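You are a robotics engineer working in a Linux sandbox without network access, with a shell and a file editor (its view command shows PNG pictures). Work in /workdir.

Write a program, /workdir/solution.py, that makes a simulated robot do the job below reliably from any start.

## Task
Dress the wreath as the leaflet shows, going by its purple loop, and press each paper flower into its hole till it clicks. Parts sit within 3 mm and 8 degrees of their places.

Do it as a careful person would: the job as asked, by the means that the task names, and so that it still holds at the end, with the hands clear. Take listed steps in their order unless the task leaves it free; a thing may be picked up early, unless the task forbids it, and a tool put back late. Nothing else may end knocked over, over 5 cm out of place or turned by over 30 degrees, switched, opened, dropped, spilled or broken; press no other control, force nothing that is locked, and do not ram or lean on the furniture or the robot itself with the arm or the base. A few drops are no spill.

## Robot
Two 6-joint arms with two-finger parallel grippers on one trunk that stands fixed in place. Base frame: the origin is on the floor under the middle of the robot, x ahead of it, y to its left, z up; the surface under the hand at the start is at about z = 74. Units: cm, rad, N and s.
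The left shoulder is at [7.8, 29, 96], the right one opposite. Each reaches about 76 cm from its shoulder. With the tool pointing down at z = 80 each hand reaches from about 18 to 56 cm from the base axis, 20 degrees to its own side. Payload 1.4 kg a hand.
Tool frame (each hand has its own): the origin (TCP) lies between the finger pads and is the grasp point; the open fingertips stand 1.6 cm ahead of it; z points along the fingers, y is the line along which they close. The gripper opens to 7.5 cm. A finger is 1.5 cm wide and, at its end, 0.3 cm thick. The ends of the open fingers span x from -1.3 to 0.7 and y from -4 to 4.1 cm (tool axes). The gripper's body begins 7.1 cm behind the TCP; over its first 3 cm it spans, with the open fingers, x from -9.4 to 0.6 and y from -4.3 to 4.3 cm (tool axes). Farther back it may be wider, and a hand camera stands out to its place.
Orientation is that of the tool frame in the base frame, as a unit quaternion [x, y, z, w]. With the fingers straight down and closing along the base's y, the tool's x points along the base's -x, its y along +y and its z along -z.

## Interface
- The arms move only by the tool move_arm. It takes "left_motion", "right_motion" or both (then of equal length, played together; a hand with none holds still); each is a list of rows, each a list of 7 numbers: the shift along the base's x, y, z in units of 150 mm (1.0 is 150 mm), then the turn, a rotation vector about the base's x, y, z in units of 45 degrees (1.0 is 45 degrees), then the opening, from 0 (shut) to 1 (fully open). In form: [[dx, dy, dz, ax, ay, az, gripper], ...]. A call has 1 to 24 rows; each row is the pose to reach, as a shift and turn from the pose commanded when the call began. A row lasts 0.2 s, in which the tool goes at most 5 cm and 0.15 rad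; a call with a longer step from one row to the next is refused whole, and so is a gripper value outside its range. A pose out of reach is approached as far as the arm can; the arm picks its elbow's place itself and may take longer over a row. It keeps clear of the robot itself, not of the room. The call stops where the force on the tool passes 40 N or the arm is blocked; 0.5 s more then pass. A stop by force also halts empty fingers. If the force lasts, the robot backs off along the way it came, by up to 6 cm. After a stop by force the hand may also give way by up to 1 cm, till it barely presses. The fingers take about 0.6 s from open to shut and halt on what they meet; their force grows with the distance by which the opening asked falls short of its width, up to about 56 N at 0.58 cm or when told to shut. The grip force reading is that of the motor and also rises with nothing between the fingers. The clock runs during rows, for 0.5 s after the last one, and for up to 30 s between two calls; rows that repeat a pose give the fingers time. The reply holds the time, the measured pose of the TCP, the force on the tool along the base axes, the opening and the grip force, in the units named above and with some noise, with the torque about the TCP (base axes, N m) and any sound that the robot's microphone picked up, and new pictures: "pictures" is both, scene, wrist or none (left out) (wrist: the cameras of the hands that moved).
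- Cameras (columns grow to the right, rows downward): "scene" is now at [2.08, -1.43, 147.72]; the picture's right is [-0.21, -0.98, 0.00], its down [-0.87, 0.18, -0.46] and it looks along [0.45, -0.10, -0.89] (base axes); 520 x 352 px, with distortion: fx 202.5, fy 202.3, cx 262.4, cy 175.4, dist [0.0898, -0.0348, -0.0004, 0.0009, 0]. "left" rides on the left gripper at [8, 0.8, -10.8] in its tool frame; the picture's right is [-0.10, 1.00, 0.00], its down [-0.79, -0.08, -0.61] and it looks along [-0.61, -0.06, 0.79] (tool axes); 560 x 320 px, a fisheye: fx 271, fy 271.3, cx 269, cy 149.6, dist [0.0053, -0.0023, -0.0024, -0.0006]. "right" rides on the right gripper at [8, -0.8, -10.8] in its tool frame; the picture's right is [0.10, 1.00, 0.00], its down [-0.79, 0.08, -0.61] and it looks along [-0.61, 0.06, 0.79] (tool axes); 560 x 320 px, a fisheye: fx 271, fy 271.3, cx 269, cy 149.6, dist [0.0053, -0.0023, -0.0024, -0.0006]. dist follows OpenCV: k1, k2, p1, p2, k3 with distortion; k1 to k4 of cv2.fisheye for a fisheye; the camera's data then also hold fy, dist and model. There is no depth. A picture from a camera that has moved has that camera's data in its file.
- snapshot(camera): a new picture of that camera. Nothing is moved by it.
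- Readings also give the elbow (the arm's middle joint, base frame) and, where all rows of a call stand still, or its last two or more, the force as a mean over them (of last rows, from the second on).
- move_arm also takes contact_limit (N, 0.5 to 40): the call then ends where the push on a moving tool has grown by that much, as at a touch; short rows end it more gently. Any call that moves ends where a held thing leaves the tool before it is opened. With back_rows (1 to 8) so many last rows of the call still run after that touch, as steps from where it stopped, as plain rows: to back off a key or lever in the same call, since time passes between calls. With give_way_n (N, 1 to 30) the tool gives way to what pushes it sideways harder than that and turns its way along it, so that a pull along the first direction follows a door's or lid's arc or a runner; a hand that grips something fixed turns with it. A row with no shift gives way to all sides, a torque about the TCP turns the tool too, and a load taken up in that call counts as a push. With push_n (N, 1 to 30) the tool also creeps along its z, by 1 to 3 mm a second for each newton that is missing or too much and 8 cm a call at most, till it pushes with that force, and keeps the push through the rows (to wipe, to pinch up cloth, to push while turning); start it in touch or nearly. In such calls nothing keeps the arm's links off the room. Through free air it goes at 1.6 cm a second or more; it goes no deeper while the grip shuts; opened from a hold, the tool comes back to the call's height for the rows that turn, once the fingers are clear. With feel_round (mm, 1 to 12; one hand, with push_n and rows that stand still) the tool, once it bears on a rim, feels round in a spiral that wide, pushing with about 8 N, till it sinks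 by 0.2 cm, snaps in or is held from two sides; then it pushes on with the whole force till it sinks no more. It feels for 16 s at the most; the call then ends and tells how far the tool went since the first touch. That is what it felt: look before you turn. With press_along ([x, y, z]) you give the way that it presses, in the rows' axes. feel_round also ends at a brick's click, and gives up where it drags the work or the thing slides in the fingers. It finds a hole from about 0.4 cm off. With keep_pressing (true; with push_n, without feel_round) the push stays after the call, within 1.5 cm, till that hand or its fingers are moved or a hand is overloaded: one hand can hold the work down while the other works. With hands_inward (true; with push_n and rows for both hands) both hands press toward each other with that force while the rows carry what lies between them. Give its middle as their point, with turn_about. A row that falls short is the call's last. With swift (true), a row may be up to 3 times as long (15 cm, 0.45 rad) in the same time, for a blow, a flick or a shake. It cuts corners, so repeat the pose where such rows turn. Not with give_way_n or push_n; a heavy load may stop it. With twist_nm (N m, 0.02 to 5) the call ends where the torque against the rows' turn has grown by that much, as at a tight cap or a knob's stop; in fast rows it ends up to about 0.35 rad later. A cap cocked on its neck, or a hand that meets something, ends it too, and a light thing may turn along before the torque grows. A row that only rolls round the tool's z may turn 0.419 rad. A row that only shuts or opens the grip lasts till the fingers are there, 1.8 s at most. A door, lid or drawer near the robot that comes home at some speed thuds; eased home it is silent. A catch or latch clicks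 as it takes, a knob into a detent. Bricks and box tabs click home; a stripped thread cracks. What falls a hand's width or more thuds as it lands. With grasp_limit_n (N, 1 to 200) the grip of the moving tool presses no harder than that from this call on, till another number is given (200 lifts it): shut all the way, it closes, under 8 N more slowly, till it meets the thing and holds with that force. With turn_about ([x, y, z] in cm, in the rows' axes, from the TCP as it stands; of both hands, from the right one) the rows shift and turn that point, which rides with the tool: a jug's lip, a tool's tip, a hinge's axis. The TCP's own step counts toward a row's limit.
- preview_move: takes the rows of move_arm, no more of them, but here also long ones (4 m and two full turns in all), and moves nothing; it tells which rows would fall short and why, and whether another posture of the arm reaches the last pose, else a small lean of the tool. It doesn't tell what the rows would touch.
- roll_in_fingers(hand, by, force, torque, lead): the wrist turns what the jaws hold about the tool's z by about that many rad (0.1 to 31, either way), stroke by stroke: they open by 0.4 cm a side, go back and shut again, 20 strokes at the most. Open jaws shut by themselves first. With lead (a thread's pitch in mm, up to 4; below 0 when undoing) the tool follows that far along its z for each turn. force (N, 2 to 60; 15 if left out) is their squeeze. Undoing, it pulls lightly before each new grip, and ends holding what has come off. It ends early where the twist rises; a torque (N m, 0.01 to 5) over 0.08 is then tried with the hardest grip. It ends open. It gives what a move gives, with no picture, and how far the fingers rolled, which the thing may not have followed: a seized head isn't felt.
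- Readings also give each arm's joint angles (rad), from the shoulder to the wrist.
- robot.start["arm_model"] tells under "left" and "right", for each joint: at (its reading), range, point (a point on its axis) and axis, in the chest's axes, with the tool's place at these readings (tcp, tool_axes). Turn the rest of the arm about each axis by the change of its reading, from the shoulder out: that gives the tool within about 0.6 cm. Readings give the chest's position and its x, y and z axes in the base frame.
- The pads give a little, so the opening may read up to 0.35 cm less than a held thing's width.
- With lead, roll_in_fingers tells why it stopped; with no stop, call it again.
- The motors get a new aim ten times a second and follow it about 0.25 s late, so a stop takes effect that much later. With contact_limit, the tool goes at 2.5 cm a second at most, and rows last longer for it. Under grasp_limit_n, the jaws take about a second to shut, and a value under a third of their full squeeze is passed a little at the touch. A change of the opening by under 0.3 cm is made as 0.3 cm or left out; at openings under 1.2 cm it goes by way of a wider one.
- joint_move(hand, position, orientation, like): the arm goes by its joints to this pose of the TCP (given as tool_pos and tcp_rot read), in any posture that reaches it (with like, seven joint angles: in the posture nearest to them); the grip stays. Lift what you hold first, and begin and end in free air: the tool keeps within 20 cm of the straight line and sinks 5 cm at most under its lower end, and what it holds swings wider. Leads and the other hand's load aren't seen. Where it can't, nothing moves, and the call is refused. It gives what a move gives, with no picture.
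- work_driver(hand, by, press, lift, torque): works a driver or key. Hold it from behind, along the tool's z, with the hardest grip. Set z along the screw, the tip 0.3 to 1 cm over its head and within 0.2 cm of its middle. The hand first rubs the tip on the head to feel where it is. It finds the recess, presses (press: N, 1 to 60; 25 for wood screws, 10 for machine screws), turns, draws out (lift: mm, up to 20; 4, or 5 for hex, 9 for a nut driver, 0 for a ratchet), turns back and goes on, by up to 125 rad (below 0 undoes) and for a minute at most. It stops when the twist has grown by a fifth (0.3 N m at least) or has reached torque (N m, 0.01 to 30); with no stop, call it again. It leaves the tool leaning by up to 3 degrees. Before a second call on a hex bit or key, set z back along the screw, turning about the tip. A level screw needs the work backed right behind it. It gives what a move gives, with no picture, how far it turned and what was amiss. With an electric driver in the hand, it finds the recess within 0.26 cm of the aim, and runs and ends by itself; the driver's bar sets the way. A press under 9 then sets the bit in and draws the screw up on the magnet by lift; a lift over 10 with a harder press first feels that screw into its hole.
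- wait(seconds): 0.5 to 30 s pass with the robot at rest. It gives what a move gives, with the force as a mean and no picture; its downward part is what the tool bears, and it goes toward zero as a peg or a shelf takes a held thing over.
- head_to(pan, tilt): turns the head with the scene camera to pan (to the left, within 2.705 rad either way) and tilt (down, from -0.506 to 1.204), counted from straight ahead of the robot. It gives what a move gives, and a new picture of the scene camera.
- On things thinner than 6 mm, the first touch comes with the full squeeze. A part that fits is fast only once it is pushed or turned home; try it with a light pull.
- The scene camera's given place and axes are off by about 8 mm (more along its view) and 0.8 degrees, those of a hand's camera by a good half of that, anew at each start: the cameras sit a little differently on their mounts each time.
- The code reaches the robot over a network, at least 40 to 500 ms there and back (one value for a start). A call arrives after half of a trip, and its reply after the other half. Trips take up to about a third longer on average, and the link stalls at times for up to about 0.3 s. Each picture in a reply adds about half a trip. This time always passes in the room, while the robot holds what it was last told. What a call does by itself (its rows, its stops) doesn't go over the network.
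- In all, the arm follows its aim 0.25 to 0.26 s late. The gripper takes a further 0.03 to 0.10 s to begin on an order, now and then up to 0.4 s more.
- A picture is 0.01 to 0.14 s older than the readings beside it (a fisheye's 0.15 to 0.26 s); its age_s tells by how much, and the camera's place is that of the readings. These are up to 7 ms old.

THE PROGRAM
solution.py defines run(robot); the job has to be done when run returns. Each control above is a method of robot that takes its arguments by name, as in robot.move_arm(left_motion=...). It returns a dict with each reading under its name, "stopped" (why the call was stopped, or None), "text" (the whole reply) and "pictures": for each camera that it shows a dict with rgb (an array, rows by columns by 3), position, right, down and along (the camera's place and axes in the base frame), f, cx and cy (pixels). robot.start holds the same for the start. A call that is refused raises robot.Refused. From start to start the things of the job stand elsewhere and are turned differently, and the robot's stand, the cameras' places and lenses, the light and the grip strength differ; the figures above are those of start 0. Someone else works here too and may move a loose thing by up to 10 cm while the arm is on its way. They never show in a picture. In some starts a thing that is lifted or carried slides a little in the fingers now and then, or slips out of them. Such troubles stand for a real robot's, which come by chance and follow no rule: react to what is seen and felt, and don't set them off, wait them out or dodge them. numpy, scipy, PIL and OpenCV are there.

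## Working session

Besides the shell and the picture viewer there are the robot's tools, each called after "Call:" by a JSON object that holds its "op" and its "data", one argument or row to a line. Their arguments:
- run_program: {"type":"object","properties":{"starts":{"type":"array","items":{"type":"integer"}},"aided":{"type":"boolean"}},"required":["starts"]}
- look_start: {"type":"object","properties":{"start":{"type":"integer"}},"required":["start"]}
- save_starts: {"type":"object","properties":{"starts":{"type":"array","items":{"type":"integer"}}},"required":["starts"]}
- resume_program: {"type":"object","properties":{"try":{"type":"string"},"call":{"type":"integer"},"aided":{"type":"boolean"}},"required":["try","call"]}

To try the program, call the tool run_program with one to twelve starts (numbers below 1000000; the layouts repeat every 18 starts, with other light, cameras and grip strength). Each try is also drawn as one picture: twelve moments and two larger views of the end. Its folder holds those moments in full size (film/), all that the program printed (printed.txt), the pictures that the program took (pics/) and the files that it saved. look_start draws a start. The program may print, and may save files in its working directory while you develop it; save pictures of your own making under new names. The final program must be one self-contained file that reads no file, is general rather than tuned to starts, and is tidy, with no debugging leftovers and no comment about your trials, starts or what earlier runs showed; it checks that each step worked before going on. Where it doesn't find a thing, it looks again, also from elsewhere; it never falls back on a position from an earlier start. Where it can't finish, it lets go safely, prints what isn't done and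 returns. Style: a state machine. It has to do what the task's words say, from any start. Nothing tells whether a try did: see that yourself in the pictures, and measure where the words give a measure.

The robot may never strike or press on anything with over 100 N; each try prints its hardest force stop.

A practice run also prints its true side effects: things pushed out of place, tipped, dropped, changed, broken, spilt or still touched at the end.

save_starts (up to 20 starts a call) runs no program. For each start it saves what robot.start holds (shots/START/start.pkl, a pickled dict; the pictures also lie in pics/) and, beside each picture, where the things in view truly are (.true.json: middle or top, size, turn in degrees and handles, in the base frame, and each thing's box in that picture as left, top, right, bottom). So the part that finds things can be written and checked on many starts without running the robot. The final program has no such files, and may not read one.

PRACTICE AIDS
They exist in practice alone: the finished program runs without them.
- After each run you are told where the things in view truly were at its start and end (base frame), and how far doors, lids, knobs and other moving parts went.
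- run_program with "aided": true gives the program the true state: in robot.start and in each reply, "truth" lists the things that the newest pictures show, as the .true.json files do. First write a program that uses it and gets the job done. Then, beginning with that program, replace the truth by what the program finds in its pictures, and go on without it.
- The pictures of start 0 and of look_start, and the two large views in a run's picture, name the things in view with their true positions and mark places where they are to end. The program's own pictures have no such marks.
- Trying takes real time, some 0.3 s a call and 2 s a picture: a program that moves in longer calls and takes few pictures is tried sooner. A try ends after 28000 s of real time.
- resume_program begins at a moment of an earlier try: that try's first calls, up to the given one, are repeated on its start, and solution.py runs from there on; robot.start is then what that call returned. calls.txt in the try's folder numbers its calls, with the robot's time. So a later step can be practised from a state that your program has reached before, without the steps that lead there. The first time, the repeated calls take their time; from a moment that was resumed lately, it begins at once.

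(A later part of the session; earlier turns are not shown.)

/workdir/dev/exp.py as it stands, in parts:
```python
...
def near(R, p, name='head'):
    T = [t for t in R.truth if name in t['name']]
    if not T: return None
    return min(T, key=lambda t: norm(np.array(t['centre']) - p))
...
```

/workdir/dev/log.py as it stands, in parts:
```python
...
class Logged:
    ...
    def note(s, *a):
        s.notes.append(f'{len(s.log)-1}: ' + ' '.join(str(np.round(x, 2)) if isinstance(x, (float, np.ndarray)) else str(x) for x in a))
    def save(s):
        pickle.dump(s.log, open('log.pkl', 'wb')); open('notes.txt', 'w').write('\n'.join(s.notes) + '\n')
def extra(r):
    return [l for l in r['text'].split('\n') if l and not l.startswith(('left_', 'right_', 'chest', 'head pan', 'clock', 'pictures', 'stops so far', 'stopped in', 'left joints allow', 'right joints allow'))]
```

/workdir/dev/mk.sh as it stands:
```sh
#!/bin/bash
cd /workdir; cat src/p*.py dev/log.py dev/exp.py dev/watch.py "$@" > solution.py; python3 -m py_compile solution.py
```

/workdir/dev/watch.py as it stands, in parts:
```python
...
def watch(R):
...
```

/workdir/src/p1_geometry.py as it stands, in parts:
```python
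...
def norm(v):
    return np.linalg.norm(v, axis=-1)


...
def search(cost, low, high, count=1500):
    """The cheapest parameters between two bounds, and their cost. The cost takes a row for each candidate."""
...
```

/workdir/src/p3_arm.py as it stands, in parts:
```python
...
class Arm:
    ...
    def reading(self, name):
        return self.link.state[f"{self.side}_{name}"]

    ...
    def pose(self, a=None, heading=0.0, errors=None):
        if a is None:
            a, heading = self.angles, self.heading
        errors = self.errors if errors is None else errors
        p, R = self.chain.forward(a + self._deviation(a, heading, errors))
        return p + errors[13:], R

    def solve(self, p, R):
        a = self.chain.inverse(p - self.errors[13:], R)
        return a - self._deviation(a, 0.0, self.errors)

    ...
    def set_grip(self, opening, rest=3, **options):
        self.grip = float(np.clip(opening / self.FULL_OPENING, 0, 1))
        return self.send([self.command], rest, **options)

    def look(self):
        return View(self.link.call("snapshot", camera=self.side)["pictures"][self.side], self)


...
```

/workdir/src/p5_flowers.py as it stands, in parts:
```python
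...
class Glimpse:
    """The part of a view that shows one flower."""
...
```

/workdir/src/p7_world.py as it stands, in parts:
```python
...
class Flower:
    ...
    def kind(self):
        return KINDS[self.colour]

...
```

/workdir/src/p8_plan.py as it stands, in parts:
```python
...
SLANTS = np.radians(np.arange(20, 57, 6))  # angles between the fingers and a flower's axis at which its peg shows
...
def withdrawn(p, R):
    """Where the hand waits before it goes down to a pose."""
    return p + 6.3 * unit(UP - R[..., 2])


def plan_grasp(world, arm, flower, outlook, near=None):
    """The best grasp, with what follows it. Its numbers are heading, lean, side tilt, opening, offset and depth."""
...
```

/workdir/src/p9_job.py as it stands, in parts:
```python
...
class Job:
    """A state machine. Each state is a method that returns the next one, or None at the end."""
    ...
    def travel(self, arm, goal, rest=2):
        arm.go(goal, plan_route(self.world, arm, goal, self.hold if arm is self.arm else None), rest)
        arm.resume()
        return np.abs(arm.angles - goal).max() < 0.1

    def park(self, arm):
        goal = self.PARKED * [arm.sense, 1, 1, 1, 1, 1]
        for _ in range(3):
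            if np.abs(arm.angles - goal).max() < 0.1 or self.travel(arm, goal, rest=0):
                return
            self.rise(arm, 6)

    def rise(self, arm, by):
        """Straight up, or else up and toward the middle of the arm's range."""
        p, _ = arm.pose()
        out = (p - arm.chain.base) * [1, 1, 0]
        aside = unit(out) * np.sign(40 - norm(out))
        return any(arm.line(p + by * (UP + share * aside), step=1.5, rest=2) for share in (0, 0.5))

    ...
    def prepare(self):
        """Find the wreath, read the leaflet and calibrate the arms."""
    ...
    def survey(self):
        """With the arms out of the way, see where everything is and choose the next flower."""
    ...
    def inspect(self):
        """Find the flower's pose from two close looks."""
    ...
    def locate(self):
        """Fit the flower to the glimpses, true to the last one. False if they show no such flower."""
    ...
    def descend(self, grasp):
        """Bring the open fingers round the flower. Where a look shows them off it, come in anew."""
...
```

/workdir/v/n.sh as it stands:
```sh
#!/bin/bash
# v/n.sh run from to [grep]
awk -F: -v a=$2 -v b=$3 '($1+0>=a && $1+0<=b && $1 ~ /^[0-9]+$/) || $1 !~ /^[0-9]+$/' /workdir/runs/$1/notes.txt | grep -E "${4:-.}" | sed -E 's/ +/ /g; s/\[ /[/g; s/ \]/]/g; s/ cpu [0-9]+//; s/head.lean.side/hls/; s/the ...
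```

View /workdir/v/b.png

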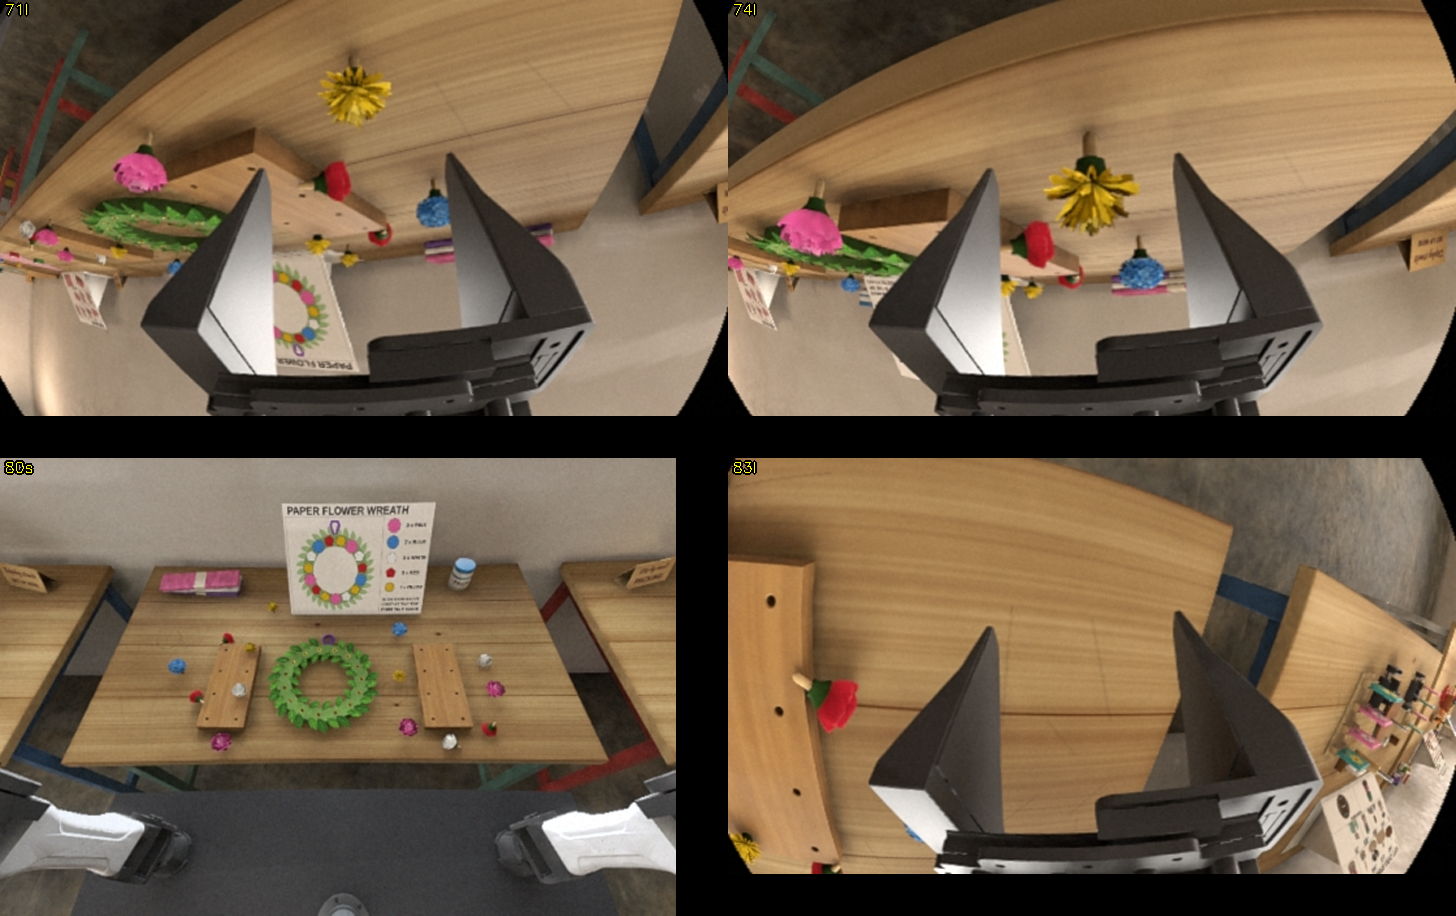

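View /workdir/v/a.png

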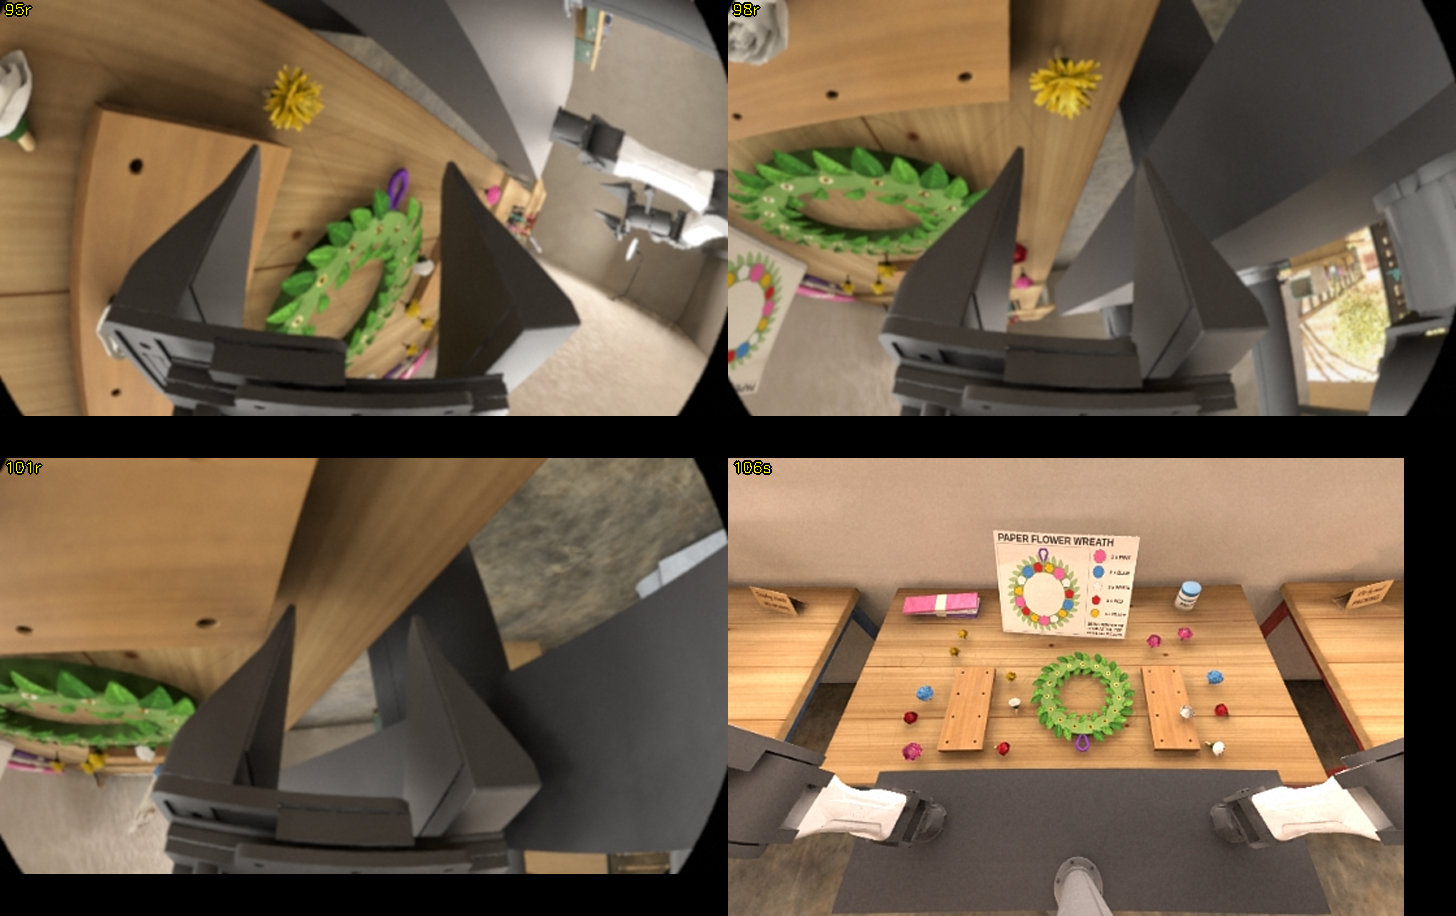

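```bash
cd /workdir; cat > v/m4.py <<'EOF'
import re,sys,glob,numpy as np,pickle
def arr(s): return np.array([float(x) for x in s.split()])
rows=[]
for d in sorted(glob.glob(f'/workdir/runs/{sys.argv[1]}_*')):
    cur=None
    for l in open(d+'/notes.txt'):
        m=re.match(r'(\d+): +(.*)',l)
        if not m: continue
        i,t=int(m[1]),re.sub(' +',' ',m[2]); k=t.split()[0]; A=re.findall(r'\[([^]]*)\]',t)
        if k=='TAKE': cur=dict(run=d[-7:],i=i,side=t.split()[3][0],colour=t.split()[4],xy=arr(A[0])[:2],looks=0,res='nofit',ev=''); rows.append(cur)
        elif cur is None: continue
        elif k=='locate' and 'truth none' not in t:
            if t.split()[1]=='True': cur['tt']=int(t.split()[-1][1:]); cur['t']=int(re.search(r' t(\d+) az',t)[1]); cur['dz']=arr(A[1])[2]-float(A[2].split(',')[2]); cur['z']=float(A[2].split(',')[2])
        elif k=='grasp': cur['o']=arr(A[1])[0]; cur['slant']=int(t.split('slant')[1].split()[0]); cur['skew']=int(t.split('skew')[1].split()[0]); cur['hls']=A[0]; cur['res']='stop'
        elif k=='lastlook':
            cur['looks']+=1; cur['w']=arr(A[2]); cur['res']='miss' if t.split()[1]=='True' else 'gone'; cur.setdefault('kin',arr(A[0])); cur.setdefault('seen',arr(A[1]))
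        elif k=='!!': cur['ev']+=t[12:40]
        elif k=='CARRY': cur['res']='ok'
        elif k=='hold':
            cur['h']=arr(A[2]); cur['ho']=float(t.split(' o ')[1].split()[0]); cur['tilt']=int(t.split('tilt')[1].split()[0]); cur['ttilt']=t.split()[-1]; cur['hs']=re.findall(r'(?:slant|skew) (-?\d+)',t)[-2:]; cur=None
        elif k=='SURVEY':
            if cur['res']=='ok': cur['res']='lost'
            cur=None
pickle.dump(rows,open('/workdir/v/takes2.pkl','wb'))
from collections import Counter
print(Counter(r['res'] for r in rows), Counter(r['looks'] for r in rows))
for r in rows:
    if r['res'] not in('ok','nofit'): print(r['run'],r['i'],r['side'],r['colour'],r['xy'],'t',r.get('t'),r.get('tt'),'o',r['o'],'sl',r['slant'],r['skew'],r['res'],r['looks'],r.get('w'),r['ev'])
for c in ('yellow','pink','blue','red','white'):
    for lo,hi in((0,20),(21,75),(76,150),(151,180)):
        R=[r for r in rows if r['res']=='ok' and r['colour']==c and lo<=r['t']<=hi]
        if R:
            W=np.array([r['w'] for r in R]); H=np.array([r['h'] for r in R]); dz=np.array([r['dz'] for r in R])
            print(c,lo,len(R),'w',W.mean(0).round(2),W.std(0).round(2),'h-w',(H-W).mean(0).round(2),(H-W).std(0).round(2),'dz',dz.mean().round(2),dz.std().round(2),'o',np.mean([r['ho'] for r in R]).round(2),np.min([r['ho'] for r in R]))
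K=np.array([r['kin'] for r in rows if 'kin' in r]); S=np.array([r['seen'] for r in rows if 'kin' in r]); print('kin',K.mean(0),K.std(0),'seen',S.mean(0),S.std(0))
EOF
python3 v/m4.py 022
```

```text
Counter({'ok': 265, 'miss': 20, 'stop': 11, 'nofit': 11, 'gone': 9, 'lost': 2}) Counter({1: 235, 2: 50, 0: 22, 3: 11})
start36 802 r pink [ 40.9 -13.4] t 56 56 o 7.33 sl 27 12 miss 2 [-1.44  0.61  0.23] 
start36 928 r white [ 19.  -42.2] t 63 63 o 4.82 sl 25 23 stop 0 None ["right hand out of reach, a["right hand out of reach, a
start36 1093 r white [ 48.6 -55.4] t 63 63 o 6.6 sl 41 24 miss 1 [0.04 0.28 0.74] 
start37 77 l yellow [ 20.5 -23. ] t 0 0 o 6.99 sl 38 15 stop 0 None ["left hand out of reach, ap
start37 95 r yellow [ 21.  -23.1] t 0 0 o 4.76 sl 32 12 gone 1 [-0.27 -0.49  0.62] ['heard: thud']
start38 377 r white [ 35.4 -22.9] t 63 64 o 6.32 sl 35 -1 miss 2 [0.13 1.71 1.25] 
start38 397 r white [ 36.5 -22.8] t 63 63 o 6.71 sl 37 12 miss 2 [-0.56  0.12  2.12] 
start38 503 l red [24.2 22.3] t 63 63 o 7.13 sl -81 20 lost 1 [-0.27  0.01  0.83] stopped in row 5 (left hand)
start39 240 l yellow [51.4 23.4] t 180 180 o 7.5 sl -131 0 gone 1 [-0.25  0.17  0.82] 
start39 256 l yellow [51.3 23.6] t 180 180 o 7.38 sl -131 2 gone 1 [0.11 0.28 0.89] 
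start39 272 l yellow [51.3 23.6] t 180 180 o 7.07 sl -131 -2 gone 1 [-0.45  0.06  0.85] 
start39 546 r pink [ 37.3 -11.5] t 56 56 o 7.47 sl 38 5 lost 1 [ 0.02 -0.29  0.86] 
start39 744 r red [ 23.8 -20.8] t 180 180 o 5.25 sl -132 -2 stop 0 None stopped in row 12 (right han
start40 409 r yellow [ 67.6 -37.3] t 0 0 o 7.5 sl 35 -3 gone 1 [-0.11  0.21  0.57] 
start41 811 r blue [ 70.5 -33.2] t 56 56 o 6.53 sl 92 22 miss 3 [-0.5  -0.55  1.04] 
start43 68 r yellow [ 40.6 -40.2] t 0 4 o 7.5 sl 26 -10 miss 1 [-0.35 -0.08  0.49] 
start43 733 r pink [ 68.9 -55.3] t 0 0 o 7.5 sl 40 21 miss 1 [-0.07 -0.26  0.75] 
start44 68 l yellow [30.7 46.5] t 0 0 o 7.49 sl 32 -1 miss 1 [-0.25  0.19  0.58] ['heard: thud']
start44 894 l red [62.9 34.3] t 101 101 o 6.29 sl 120 -13 miss 1 [-0.13 -0.27  0.6 ] 
start45 372 r yellow [42.   7.9] t 52 45 o 7.5 sl 32 1 miss 3 [-0.23 -0.15  1.24] 
start45 946 r yellow [47.1 -2.1] t 52 55 o 7.47 sl 38 -3 miss 2 [-0.42  0.13  1.8 ] 
start45 1094 r yellow [37.6  3.1] t 114 101 o 7.5 sl -60 0 gone 1 [-0.17  0.03  0.61] 
start45 1157 r yellow [36.8  2.2] t 78 82 o 7.4 sl 34 4 gone 1 [-0.65 -0.28  1.68] 
start49 290 r yellow [ 19.9 -17.5] t 0 0 o 5.2 sl 32 22 stop 0 None ["right hand out of reach, a
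start49 307 r yellow [ 19.9 -17.5] t 0 0 o 4.72 sl 32 17 gone 1 [-0.43  0.13  0.64] 
start49 435 l red [35.9 45. ] t 63 63 o 7.03 sl 32 2 miss 1 [-1.59  0.53  2.59] 
start49 485 l yellow [62.5 41.7] t 0 0 o 7.47 sl 32 0 miss 1 [-0.12  0.22  0.77] 
start49 809 l red [17.4 -8.9] t 63 63 o 4.59 sl -48 29 stop 0 None ["left hand out of reach, ap
start49 826 l red [17.6 -9. ] t 63 63 o 4.7 sl -52 26 stop 0 None ["left hand out of reach, ap
start49 843 l red [17.5 -8.9] t 63 63 o 6.25 sl -29 42 miss 1 [-0.65  1.13  3.8 ] 
start49 860 l red [17.4 -9. ] t 63 63 o 5.88 sl -5 39 miss 1 [-0.5   0.81  3.27] ["left hand out of reach, ap
start49 989 l red [17.5 -8.9] t 63 63 o 4.38 sl -47 21 stop 0 None ["left hand out of reach, ap
start49 1014 r red [17.7 -7.7] t 63 63 o 4.51 sl -61 32 stop 0 None ["right hand out of reach, a
start49 1030 l red [17.4 -9. ] t 63 63 o 4.94 sl -41 45 miss 3 [-0.26  0.71  1.7 ] 
start49 1053 l red [17.5 -9. ] t 63 63 o 6.49 sl -17 43 miss 1 [-0.34  0.85  3.51] 
start49 1070 l red [17.4 -9. ] t 63 63 o 4.35 sl -52 18 stop 0 None ["left hand out of reach, ap
start50 76 r red [ 19.8 -35.3] t 180 180 o 7.5 sl 147 -10 stop 0 None stopped in row 11 (right han
start50 130 l blue [49.7 36.4] t 0 0 o 7.5 sl 32 0 miss 1 [-0.14 -0.37  0.52] 
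start50 780 r pink [ 31.3 -51.4] t 180 180 o 7.5 sl 140 0 stop 0 None stopped in row 12 (right han
start53 399 l yellow [33.6  6.5] t 0 0 o 7.38 sl 32 1 miss 1 [-0.21 -0.08  0.49] 
start53 687 r yellow [48.7  9.1] t 0 0 o 6.34 sl 32 -4 miss 1 [-0.24  0.05  0.77] 
start53 707 r yellow [50.7  3.3] t 180 180 o 7.49 sl -131 0 gone 1 [0.03 0.27 0.68] 
yellow 0 37 w [-0.23 -0.02  0.64] [0.14 0.13 0.13] h-w [-0.02  0.01  0.08] [0.22 0.13 0.15] dz -0.07 0.19 o 3.63 3.17
yellow 21 31 w [-0.09 -0.03  0.67] [0.17 0.17 0.23] h-w [-0.11  0.04 -0.01] [0.12 0.18 0.08] dz -0.14 0.19 o 3.64 3.57
yellow 76 12 w [-0.11  0.07  0.7 ] [0.15 0.2  0.16] h-w [-0.16 -0.07 -0.07] [0.2  0.21 0.14] dz -0.12 0.09 o 3.64 3.6
yellow 151 12 w [-0.12 -0.05  0.67] [0.16 0.19 0.12] h-w [0.01 0.02 0.08] [0.16 0.23 0.12] dz -0.03 0.1 o 3.66 3.62
pink 0 29 w [-0.24  0.    0.56] [0.12 0.17 0.14] h-w [ 0.02 -0.01  0.03] [0.15 0.19 0.09] dz -0.05 0.18 o 4.57 4.48
pink 21 7 w [-0.1   0.04  0.8 ] [0.12 0.21 0.25] h-w [ 0.03 -0.03  0.02] [0.17 0.2  0.1 ] dz 0.0 0.14 o 4.52 4.35
pink 151 23 w [-0.1  -0.04  0.86] [0.14 0.11 0.13] h-w [0.18 0.13 0.06] [0.07 0.15 0.06] dz 0.34 0.12 o 4.56 4.5
blue 0 15 w [-0.24 -0.03  0.54] [0.1  0.16 0.14] h-w [0.07 0.02 0.06] [0.2  0.16 0.12] dz -0.1 0.23 o 4.33 4.24
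blue 21 10 w [-0.03  0.03  0.6 ] [0.2  0.18 0.12] h-w [-0.05 -0.04 -0.02] [0.13 0.21 0.08] dz -0.13 0.17 o 4.32 4.19
red 0 2 w [-0.38  0.02  0.48] [0.12 0.04 0.01] h-w [-0.04 -0.02  0.  ] [0.12 0.04 0.05] dz 0.0 0.1 o 3.58 3.55
red 21 35 w [-0.09  0.03  0.68] [0.13 0.27 0.18] h-w [ 0.03 -0.03  0.05] [0.23 0.28 0.14] dz -0.0 0.12 o 3.55 3.19
red 76 4 w [-0.2  -0.06  0.59] [0.17 0.15 0.05] h-w [-0.15  0.07 -0.05] [0.06 0.15 0.06] dz 0.0 0.0 o 3.58 3.56
red 151 3 w [-0.19  0.13  0.95] [0.14 0.03 0.11] h-w [-0.08 -0.11 -0.12] [0.08 0.05 0.02] dz 0.27 0.05 o 3.55 3.5
white 0 3 w [-0.29 -0.05  0.5 ] [0.1  0.06 0.05] h-w [0.22 0.05 0.07] [0.23 0.06 0.11] dz 0.1 0.08 o 3.55 3.53
white 21 38 w [-0.09 -0.03  0.73] [0.12 0.2  0.22] h-w [-0.02  0.02 -0.01] [0.13 0.2  0.08] dz 0.01 0.1 o 3.55 3.37
white 76 3 w [-0.02 -0.03  0.78] [0.08 0.25 0.12] h-w [-0.11  0.04 -0.15] [0.24 0.27 0.2 ] dz 0.07 0.12 o 3.54 3.53
white 151 1 w [-0.07  0.37  1.05] [0. 0. 0.] h-w [-0.18 -0.24 -0.28] [0. 0. 0.] dz 0.2 0.0 o 3.54 3.54
kin [0.00125    0.00905405 0.14341216] [0.20036148 0.18440678 0.33622132] seen [ 0.02219595 -0.00628378  0.01912162] [0.08299448 0.08709486 0.11526074]
```

```bash
cd /workdir; python3 v/sum.py 022_start50,022_start36 | sed -E 's/ ghost [a-z]+ \[[^]]*\] (\?|t[0-9]+ az-?[0-9]+) tries [0-9.]+/ g/g; s/yellow/Y/; s/ ok !snap P21:-1.45?t[0-9]/ OK/' | cut -c1-220; python3 v/sum.py 022_start49 | sed -E 's/ ghost [a-z]+ \[[^]]*\] (\?|t[0-9]+ az-?[0-9]+) tries [0-9.]+/ g/g; s/yellow/Y/; s/ ok !snap P21:-1.45?t[0-9]/ OK/' | grep -v OK | cut -c1-220
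```

```text
== 022_start50 
61 I r red t180/t180@20,-35
70 I r red t180/t180@20,-35 Tr16.21 !FORCE g
86 I l red t63/t63@29,40 Tl2.45 C(31,21)(31,22) TH3 +-0.85 ok !snap P21:-1.35t4 g
124 I l blue t0/t0@50,36 Tl0.59 g
142 I r blue t0/t0@58,-28 Tr0.95 C(32,-7)(31,-8) TH4 +-0.7 OK g
183 I r Y t0/t0@20,-21 Tr6.1 C(34,26) LAY g
206 I r Y t52/t52@30,-27 Tr2.46 C(27,2)(27,-3) TH5 --0.4 +-0.7 OK g
245 I l Y t0/t0@42,37 Tl1.71 C(32,-4)(30,-4) TH8 +-0.6 OK g
284 I l Y t0/t0@47,17 Tl1.71 C(32,-2)(29,-2) TH11 --0.6 +-1.0 OK g
324 I l red t63/t63@36,41 Tl0.82 C(30,8)(30,5) TH9 --0.65 +-1.15 OK g
362 I l pink t0/t0@22,21 Tr5.34 C(32,3)(30,7) TH10 -0.0 --0.5 +-1.0 OK g
418 I l Y t0/t0@60,25 Tl1.78 C(30,2)(31,-2) TH0 --0.3 +-0.7 OK g
461 I r pink t0/t0@22,-46 Tr0.8 C(30,-2)(29,1) TH7 -0.0 --0.5 +-1.0 OK g
508 I l white t180/t180@28,15 Tr13.41 C(148,-3) LAY g
531 I r white t63/t64@37,-2 Tr2.29 C(35,14)(33,14) TH6 +-0.85 ok P21:-1.35t5 !snap P26:-1.35t4
570 I r pink t180/t180@30,-40 Tr10.65 C(142,0) LAY g
593 I r pink t180/t180@28,-46 Tr10.75 C(141,1) LAY g
616 I r pink t180/t180@27,-51 Tr10.64 C(141,1) LAY
646 I r pink t180/t180@31,-51 Tr10.71 C(141,4) LAY g
673 I r pink t180/t180@32,-49 Tr10.72 C(140,2) LAY g
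699 I r pink t180/t180@28,-53 Tr10.62 C(144,3) LAY g
723 I r pink t180/t180@29,-53 Tr10.66 C(138,-3) LAY g
747 I r pink t180/t180@29,-52 Tr10.56 C(139,1) LAY g
774 I r pink t180/t180@31,-51 Tr10.63 !FORCE g
790 I r pink t180/t180@31,-52 Tr10.7 C(142,2) LAY g
817 I r pink t180/t180@31,-52 Tr10.64 C(140,2) LAY g
844 I r pink t180/t180@32,-51 Tr10.67 C(143,3) LAY
867 I r pink t180/t180@37,-50 Tr10.82 C(144,4) LAY g
890 I r pink t180/t180@38,-51 Tr10.65 C(141,2) LAY g
917 I r pink t180/t180@40,-52 Tr10.62 C(142,3) LAY g
944 I r pink t180/t180@42,-53 Tr10.7 C(143,2) LAY g
969 I r pink t180/t180@44,-52 Tr10.71 C(142,2) LAY g
993 I r pink t180/t180@45,-52 Tr10.82 C(140,2) LAY g
1016 I r pink t180/t180@41,-55 Tr10.76 C(140,3) LAY g
1044 I r pink t180/t180@43,-53 Tr10.84 C(143,2) LAY g
1067 I r pink t180/t180@44,-52 Tr10.77 C(140,3) LAY
1095 I r pink t180/t180@46,-52 Tr10.77 C(143,3) LAY
1118 I r pink t180/t180@43,-55 Tr10.83 C(142,2) LAY g
1142 I r pink t180/t180@44,-53 Tr10.72 C(140,2) LAY
END seated 10 clock 2838.8
== 022_start36  g
62 I r red t63/t63@24,-54 Tr0.96 C(38,-21)(36,-27) TH3 +-0.75 ok P21:-1.35t7 P26:-1.35t8 P31:-1.35t7 ok !snap P21:-1.35t5 g
116 I r blue t0/t0@52,-47 Tr1.72 C(30,0)(30,3) TH4 C(28,-4)(28,-2) TH4 C(26,-2)(26,-2) TH4 C(26,-1) LAY g
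176 I r blue t56/t56@36,-40 Tr3.22 C(37,5)(37,3) TH4 --0.1 --0.1 --0.1 -0.2 -0.0 --0.1 --0.1 -0.0 -0.0 -0.0 -0.1 -0.1 -0.1 -0.1 -0.0 -0.0 --0.1 --0.1 --0.1 C(37,4)(38,5) TH4 -0.6 -0.0 -0.0 -0.0 -0.9 -0.0 -0.0 -0.0 -0.0 -
364 I l blue t56/t56@38,-15 Tl1.02 C(39,2)(38,0) TH4 --0.7 +-1.1 OK g
405 I r Y t0/t0@20,9 Tr5.03 C(40,6)(41,5) TH5 +-0.6 ok P21:-1.3t1 !snap P26:-1.4t1 g
456 I l Y t0/t0@42,8 Tr2.31 C(32,-1)(30,-2) TH8 --0.0 --0.6 +-1.0 OK g
508 I l Y t0/t0@56,12 Tl1.72 C(32,-11)(33,-12) TH11 --0.6 +-1.0 OK g
547 I l red t0/t0@33,19 Tl0.82 C(38,-2)(38,-2) TH9 --0.55 +-1.05 OK g
594 I r pink t0/t0@32,-56 Tr3.35 C(33,2)(33,0) TH10 --0.3 --0.6 +-0.8 ok P21:-1.0t5 P26:-1.2t5 P31:-1.2t5 ok P21:-1.3t1 P26:-1.3t1 P31:-1.3t1 ok P21:-1.3t1 P26:-1.3t1 P31:-1.3t1 g
658 I r pink t0/t0@34,-2 Tr5.28 C(33,3)(33,2) TH10 -0.0 -0.0 -0.0 -0.1 -0.1 --0.1 -0.0 -0.0 -0.0 -0.1 -0.1 --0.1 -0.0 -0.0 -0.0 --0.1 --0.1 --0.2 C(43,2)(43,5) TH10 C(47,4)(47,4) TH10 C(47,3) LAY g
796 I r pink t56/t56@41,-13 Tr5.57 g
817 I r pink t0/t0@48,-33 Tr4.24 C(26,-2)(26,-2) TH10 -0.0 --0.7 +-1.1 OK g
862 I l pink t0/t0@55,21 Tl1.72 C(38,2)(36,0) TH7 C(37,-1)(37,0) TH7 -0.0 --0.3 --0.3 +-1.2 OK g
922 I r white t63/t63@19,-42 Tr10.75 !body !body g
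939 I r white t63/t63@19,-42 Tr9.41 C(37,42) LAY g
966 I r white t63/t64@30,-42 Tr1.87 C(30,-1)(29,2) TH6 --0.75 +-1.15 OK g
1005 I r Y t0/t0@62,-39 Tr1.5 C(33,-4)(26,-6) TH0 --0.6 +-1.0 OK g
1049 I r pink t56/t56@41,-14 Tr2.25 C(39,-1)(39,0) TH1 +-0.7 OK g
1087 I r white t63/t63@49,-55 Tr4.42 g
1105 I r white t63/t64@50,-52 Tr7.62 C(77,2) LAY g
1128 I r white t63/t64@46,-45 Tr1.41 C(33,1)(33,-1) TH2 --0.55 +-1.05 OK g
1170 I r red NOFIT g
1176 I r red NOFIT
1182 I l red t101/t102@21,22 Tr10.77 C(-128,-10) LAY
1205 I l red t63/t64@31,17 Tl0.86 C(37,18)(38,16) TH14 --0.05 --0.25 +-1.15 OK
1254 I l blue t0/t0@30,27 Tl0.58 C(38,-7)(37,-7) TH13 -0.0 --0.2 +-1.2 OK
1293 I l white t63/t63@38,28 Tr6.79 C(-67,5) LAY
1316 I l white t63/t64@37,29 Tl1.39 C(37,-1)(38,-3) TH12 +-0.75 OK
END seated 15 clock 2658.7
== 022_start49  g
60 I l Y t114/t114@25,19 Tl10.73 C(89,13) LAY g
86 I l Y t52/t52@30,31 Tl1.98 C(33,-6)(29,-14) C(29,-14)(28,-14) TH11 --0.0 --0.0 --0.7 +-0.7 ok P21:-1.3t1 !snap P26:-1.4t1 g
284 I r Y t0/t0@20,-18 Tl6.53 !body g
301 I r Y t0/t0@20,-18 Tl6.12 NOFIT g
318 I r Y t52/t51@19,-15 Tr16.03 C(-13,21) LAY g
344 I r Y t52/t52@33,-22 Tr2.41 C(25,-12)(26,-12) TH5 --0.0 --0.0 +-0.8 ok P21:-1.3t2 !snap P26:-1.4t0 g
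387 I r blue t0/t0@48,-26 Tr1.17 C(32,-3)(28,-2) TH4 +-0.6 ok P21:-1.3t0 !snap P26:-1.4t0 g
429 I l red t63/t63@36,45 Tl4.3 g
479 I l Y t0/t0@62,42 Tl1.59 g
497 I l Y t180/t180@61,36 Tl12.64 C(-133,1) LAY g
520 I l Y t114/t113@52,46 Tl8.36 C(84,-4) LAY g
640 I r white t101/t100@31,-14 Tr9.62 C(89,-3) LAY g
774 I r red NOFIT g
780 I r red NOFIT
786 SWEEP
792 I l red t63/t63@18,-9
802 I l red t63/t63@17,-9 Tl16.2 !body
819 I l red t63/t63@18,-9 Tr18.1 !body
836 I l red t63/t63@18,-9 Tr18.56
853 I l red t63/t63@17,-9 Tr19.01 !body
910 I l white t63/t63@54,36 Tl7.37 C(79,1) LAY g
982 I l red t63/t63@18,-9 Tr20.61 !body
999 I l red t63/t63@18,-9
1008 I r red t63/t63@18,-8 Tr19.85 !body
1024 I l red t63/t63@17,-9 Tr22.24
1046 I l red t63/t63@18,-9 Tr22.24
1063 I l red t63/t63@17,-9 Tr21.92 !body
END seated 14 clock 2259.1
```

```bash
cd /workdir; cat > dev/e13.py <<'EOF'
import os
def run(robot):
    s = robot.start
    side = 'left' if 'left' in s['pictures'] else 'right'
    def mv(rows, **k):
        r = robot.move_arm(**{side + '_motion': [[0, 0, 0, 0, 0, 0, g / 7.5] for g in rows]}, **k)
        print('   ', rows, k, r['clock'], r[side + '_opening'], r[side + '_gripper_force'], extra(r)); return r
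    def tell():
        r = robot.snapshot(camera=side); T = [t for t in r['truth'] if 'head' in t['name']]; t = min(T, key=lambda t: norm(np.array(t['centre']) - c)); print('   ', t['centre'], t['tilt'], t['yaw'])
    c = np.array(min((t for t in s['truth'] if 'head' in t['name']), key=lambda t: norm(np.array(t['centre']) - np.array(s['pictures'][side]['position']) - 14 * np.array(s['pictures'][side]['along'])))['centre'])
    print(side, c)
    for g in (5.2, 4.8, 4.4, 4.0):
        mv([g]); tell()
    mv([0], grasp_limit_n=20); tell()
EOF
dev/mk.sh dev/e13.py; for x in "43 68" "49 485" "50 130" "53 399" "53 687" "40 409"; do set -- $x; W=150 v/n.sh 022_start$1 $2 $(($2+14)) 'lastlook|!!|SURVEY|locate True 4|locate False'; done
```

```text
74: locate True 4 yellow [41.1 -40.6 77.3] t0 az0 tries 0.25 centre [41.1 -40.6 76.8] truth chrys [40.7, -40.3, 77.0] t4
74: lastlook True kin [-0.01 -0.04 0.02] seen [-0.19 -0.08 -0.09] waist [-0.35 -0.08 0.49] clear 1.0 elbow 1.86
77: SURVEY clock 171.5 right yellow [41.1 -40.6 77.3] ? tries 1.25 hole 5
491: locate True 4 yellow [62.6 41.6 76.5] t0 az-180 tries 0.25 centre [62.6 41.6 76.] truth chrys [62.6, 42.0, 76.2] t0
491: lastlook True kin [-0.05 0.17 0.22] seen [0.07 0.07 0.05] waist [-0.12 0.22 0.77] clear 1.0 elbow 0.76
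494: SURVEY clock 971.0 left yellow [62.6 41.6 76.5] ? tries 1.25 hole 0
136: locate True 4 blue [49.6 36.4 77.4] t0 az-180 tries 0.25 centre [49.6 36.4 76.4] truth hydra [49.8, 36.5, 76.6] t0
136: lastlook True kin [-0. -0.24 0.11] seen [0.01 -0.09 -0.] waist [-0.14 -0.37 0.52] clear 1.0 elbow 1.65
139: SURVEY clock 315.5 left blue [49.6 36.4 77.4] ? tries 1.25 hole 4
405: locate True 4 yellow [33.6 6.5 77.] t0 az180 tries 0.25 centre [33.6 6.5 76.5] truth chrys [33.8, 6.4, 76.2] t0
405: lastlook True kin [-0.07 -0.15 0.02] seen [0.01 0.02 -0.] waist [-0.21 -0.08 0.49] clear 1.0 elbow 2.03
408: SURVEY clock 817.4 left yellow [33.6 6.5 77.] ? tries 1.25 hole 11
693: locate True 4 yellow [48.6 9.2 76.7] t0 az0 tries 0.5 centre [48.6 9.2 76.2] truth chrys [48.9, 8.8, 76.2] t0
693: lastlook True kin [-0.16 0.16 0.15] seen [0.07 -0.06 0.08] waist [-0.24 0.05 0.77] clear 1.0 elbow 0.8
696: SURVEY clock 1397.5 right yellow [48.6 9.2 76.7] ? tries 1.5 hole 0
415: locate False 4 yellow [67.5 -37.1 76.6] t0 az-180 tries 0.25 centre [67.5 -37.1 76.1] truth chrys [67.8, -36.9, 76.2] t0
415: lastlook False kin [0.04 0.25 0.08] seen [0. 0. 0.] waist [-0.11 0.21 0.57] clear 1.0 elbow 0.49
416: SURVEY clock 778.8 right yellow [67.5 -37.1 76.6] ? tries 1.25 hole 5
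```

Call:
{"op": "resume_program", "data": {
  "try": "022_start44",
  "call": 74,
  "aided": true
}}

```text
start 44: the program ran to its end; ended at 133 s after 10 calls; force stops 0; side effects: wreath mum3 is still touched; picture: runs/023_start44/film.png
truly, at the start (base frame, cm): leafy wreath ring middle [49.1, 5.3, 75.2], turned -95.0 degrees; peony head middle [29.4, 29.1, 76.5], turned -92.0 degrees; rose head middle [29.6, -27.3, 75.2], turned -106.0 degrees; chrysanthemum head middle [48.7, -16.0, 76.2], turned 8.0 degrees; hydrangea head middle [51.6, 45.3, 76.6], turned 79.0 degrees; rose head middle [33.6, -37.1, 76.3], turned -89.0 degrees; rose head middle [43.4, 27.0, 77.1], turned -92.0 degrees; peony head middle [43.9, -40.1, 76.5], turned -147.0 degrees; chrysanthemum head middle [58.2, 26.6, 77.0], turned -92.0 degrees; rose head middle [42.0, 37.9, 76.2], turned 51.0 degrees; hydrangea head middle [64.8, -17.4, 76.6], turned 161.0 degrees; rose head middle [55.6, -40.7, 75.2], turned -1.0 degrees; chrysanthemum head middle [75.4, 22.1, 76.2], turned 65.0 degrees; peony head middle [32.9, -16.4, 76.5], turned 158.0 degrees; rose head middle [62.0, 34.8, 76.2], turned -32.0 degrees; chrysanthemum head middle [31.1, 46.7, 76.2], turned 8.0 degrees
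truly, at the end (base frame, cm): leafy wreath ring middle [49.1, 5.3, 75.2], turned -95.0 degrees; peony head middle [29.4, 29.1, 76.5], turned -92.0 degrees; rose head middle [29.6, -27.3, 75.2], turned -106.0 degrees; chrysanthemum head middle [48.7, -16.0, 76.2], turned 8.0 degrees; hydrangea head middle [51.6, 45.3, 76.6], turned 79.0 degrees; rose head middle [33.6, -37.1, 76.3], turned -89.0 degrees; rose head middle [43.4, 27.0, 77.1], turned -92.0 degrees; peony head middle [43.9, -40.1, 76.5], turned -147.0 degrees; chrysanthemum head middle [58.2, 26.6, 77.0], turned -92.0 degrees; rose head middle [42.0, 37.9, 76.2], turned 51.0 degrees; hydrangea head middle [64.8, -17.4, 76.6], turned 161.0 degrees; rose head middle [55.6, -40.7, 75.2], turned -1.0 degrees; chrysanthemum head middle [75.4, 22.1, 76.2], turned 65.0 degrees; peony head middle [32.9, -16.4, 76.5], turned 158.0 degrees; rose head middle [62.0, 34.8, 76.2], turned -32.0 degrees; chrysanthemum head middle [31.1, 46.4, 76.2], turned 5.0 degrees
left [31.1 46.7 76.2]
    [5.2] {} 129.2 5.21 0.0 []
    [31.1, 46.7, 76.2] 0 8.0
    [4.8] {} 130.1 4.8 0.0 []
    [31.1, 46.7, 76.2] 0 8.0
    [4.4] {} 131.4 4.4 0.0 []
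    [31.0, 46.2, 76.2] 12 7.0
    [4.0] {} 132.3 4.0 0.1 []
    [31.1, 46.3, 76.2] 12 5.0
    [0] {'grasp_limit_n': 20} 133.3 3.63 18.7 []
    [31.1, 46.4, 76.2] 12 5.0
```

```bash
cd /workdir; cat > dev/e13.py <<'EOF'
import os, fcntl
def run(robot):
    s = robot.start
    side = 'left' if 'left' in s['pictures'] else 'right'
    with open('/workdir/dev/variants.txt', 'r+') as f:
        fcntl.flock(f, fcntl.LOCK_EX); V = f.read().split('\n'); f.seek(0); f.truncate(); f.write('\n'.join(V[1:]))
    def mv(rows, **k):
        r = robot.move_arm(**{side + '_motion': [[0, 0, 0, 0, 0, 0, g / 7.5] for g in rows]}, pictures='both', **k)
        T = [t for t in r['truth'] if 'head' in t['name']]; t = min(T, key=lambda t: norm(np.array(t['centre']) - c))
        print('   ', rows, k, r['clock'], r[side + '_opening'], r[side + '_gripper_force'], extra(r), t['centre'], t['tilt'], t['yaw']); return r
    c = np.array(min((t for t in s['truth'] if 'head' in t['name']), key=lambda t: norm(np.array(t['centre']) - np.array(s['pictures'][side]['position']) - 14 * np.array(s['pictures'][side]['along'])))['centre'])
    print(side, c)
    exec(V[0])
EOF
dev/mk.sh dev/e13.py; cat > dev/variants.txt <<'EOF'
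mv([0]*7, grasp_limit_n=20)
mv([4.8]); mv([0], grasp_limit_n=20)
mv([3.9]); mv([0], grasp_limit_n=20)
mv([0], grasp_limit_n=5); mv([0], grasp_limit_n=20)
EOF
chmod 666 dev/variants.txt
```

```text
(no output)
```

Call:
{"op": "resume_program", "data": {
  "try": "022_start44",
  "call": 74,
  "aided": true
}}

```text
start 44: the program ran to its end; ended at 132 s after 1 calls; force stops 0; side effects: wreath mum3 is still touched; picture: runs/024_start44/film.png
truly, at the start (base frame, cm): leafy wreath ring middle [49.1, 5.3, 75.2], turned -95.0 degrees; peony head middle [29.4, 29.1, 76.5], turned -92.0 degrees; rose head middle [29.6, -27.3, 75.2], turned -106.0 degrees; chrysanthemum head middle [48.7, -16.0, 76.2], turned 8.0 degrees; hydrangea head middle [51.6, 45.3, 76.6], turned 79.0 degrees; rose head middle [33.6, -37.1, 76.3], turned -89.0 degrees; rose head middle [43.4, 27.0, 77.1], turned -92.0 degrees; peony head middle [43.9, -40.1, 76.5], turned -147.0 degrees; chrysanthemum head middle [58.2, 26.6, 77.0], turned -92.0 degrees; rose head middle [42.0, 37.9, 76.2], turned 51.0 degrees; hydrangea head middle [64.8, -17.4, 76.6], turned 161.0 degrees; rose head middle [55.6, -40.7, 75.2], turned -1.0 degrees; chrysanthemum head middle [75.4, 22.1, 76.2], turned 65.0 degrees; peony head middle [32.9, -16.4, 76.5], turned 158.0 degrees; rose head middle [62.0, 34.8, 76.2], turned -32.0 degrees; chrysanthemum head middle [31.1, 46.7, 76.2], turned 8.0 degrees
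truly, at the end (base frame, cm): leafy wreath ring middle [49.1, 5.3, 75.2], turned -95.0 degrees; peony head middle [29.4, 29.1, 76.5], turned -92.0 degrees; rose head middle [29.6, -27.3, 75.2], turned -106.0 degrees; chrysanthemum head middle [48.7, -16.0, 76.2], turned 8.0 degrees; hydrangea head middle [51.6, 45.3, 76.6], turned 79.0 degrees; rose head middle [33.6, -37.1, 76.3], turned -89.0 degrees; rose head middle [43.4, 27.0, 77.1], turned -92.0 degrees; peony head middle [43.9, -40.1, 76.5], turned -147.0 degrees; chrysanthemum head middle [58.2, 26.6, 77.0], turned -92.0 degrees; rose head middle [42.0, 37.9, 76.2], turned 51.0 degrees; hydrangea head middle [64.8, -17.4, 76.6], turned 161.0 degrees; rose head middle [55.6, -40.7, 75.2], turned -1.0 degrees; chrysanthemum head middle [75.4, 22.1, 76.2], turned 65.0 degrees; peony head middle [32.9, -16.4, 76.5], turned 158.0 degrees; rose head middle [62.0, 34.8, 76.2], turned -32.0 degrees; chrysanthemum head middle [30.4, 46.5, 76.3], turned 4.0 degrees
left [31.1 46.7 76.2]
    [0, 0, 0, 0, 0, 0, 0] {'grasp_limit_n': 20} 132.2 3.63 17.0 [] [30.4, 46.5, 76.3] 18 4.0
```

```bash
cd /workdir; cat > dev/e14.py <<'EOF'
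def run(robot):
    R = Logged(robot); watch(R); job = Job(R); out = []
    try:
        job.prepare(); job.survey(); w = job.world
        T = [t for t in R.truth if 'head' in t['name'] and t['tilt'] < 3 and t['centre'][2] < 76.7 and t['centre'][0] > 25]
        n = int(abs(robot.start['left_tool_pos'][0]) * 100)
        for t in T:
            c = np.array(t['centre']); f = min(w.flowers, key=lambda f: norm(f.waist - c))
            if norm(f.waist - c) > 3: continue
            job.arm = arm = job.arms[int(c[1] < 0)]; job.park(job.arms[int(c[1] >= 0)]); job.flower = f
            if job.inspect() != job.plan: continue
            job.outlook = {a: 1 + ((SLANTS - .56) / .1) ** 2 for a in job.arms}
            g = job.grasp = plan_grasp(w, arm, f, job.outlook)
            if g.cost > 8: continue
            arm.grip = min(1.0, g.opening / arm.FULL_OPENING); job.travel(arm, arm.solve(withdrawn(g.p, g.R), g.R))
            job.glimpses.append(Glimpse(arm.look(), f.colour, f.waist))
            if not job.locate(): continue
            g = plan_grasp(w, arm, f, job.outlook, near=g); n += 1
            g = g._replace(p=g.p + g.R[:, 1] * (0.3 if (n // 5) % 2 else -0.3))
            if job.descend(g):
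                p, M = arm.pose(); t0 = near(R, f.waist); W = f.kind.width; v = n % 5
                if v == 0: arm.set_grip(0, rest=6, grasp_limit_n=20)
                if v == 1: arm.set_grip(W - .15, rest=0, grasp_limit_n=200)
                if v == 2: arm.set_grip(W + 1.3, rest=0, grasp_limit_n=200); arm.set_grip(W - .15, rest=0)
                if v == 3:
                    for o in (1.3, .9, .5, .1): arm.set_grip(W + o, rest=0, grasp_limit_n=200)
                if v == 4: arm.set_grip(0, rest=0, grasp_limit_n=4)
                F = arm.reading('gripper_force'); o1 = arm.opening
                arm.set_grip(0, rest=2, grasp_limit_n=20); arm.look(); t1 = near(R, f.waist)
                row = (v, f.colour, ((f.waist - p) @ M).round(2).tolist(), t0['tilt'], t1['tilt'], ((np.array(t1['centre']) - t0['centre']) @ M).round(2).tolist(), o1, F, arm.opening)
                R.note('CLOSE', *row); out.append(row)
                arm.set_grip(W + 1.5)
            job.rise(arm, 8); w.flowers.remove(f)
    except Exception: print(traceback.format_exc())
    R.save(); pickle.dump(out, open('close.pkl', 'wb'))
EOF
dev/mk.sh dev/e14.py
```

```text
(no output)
```

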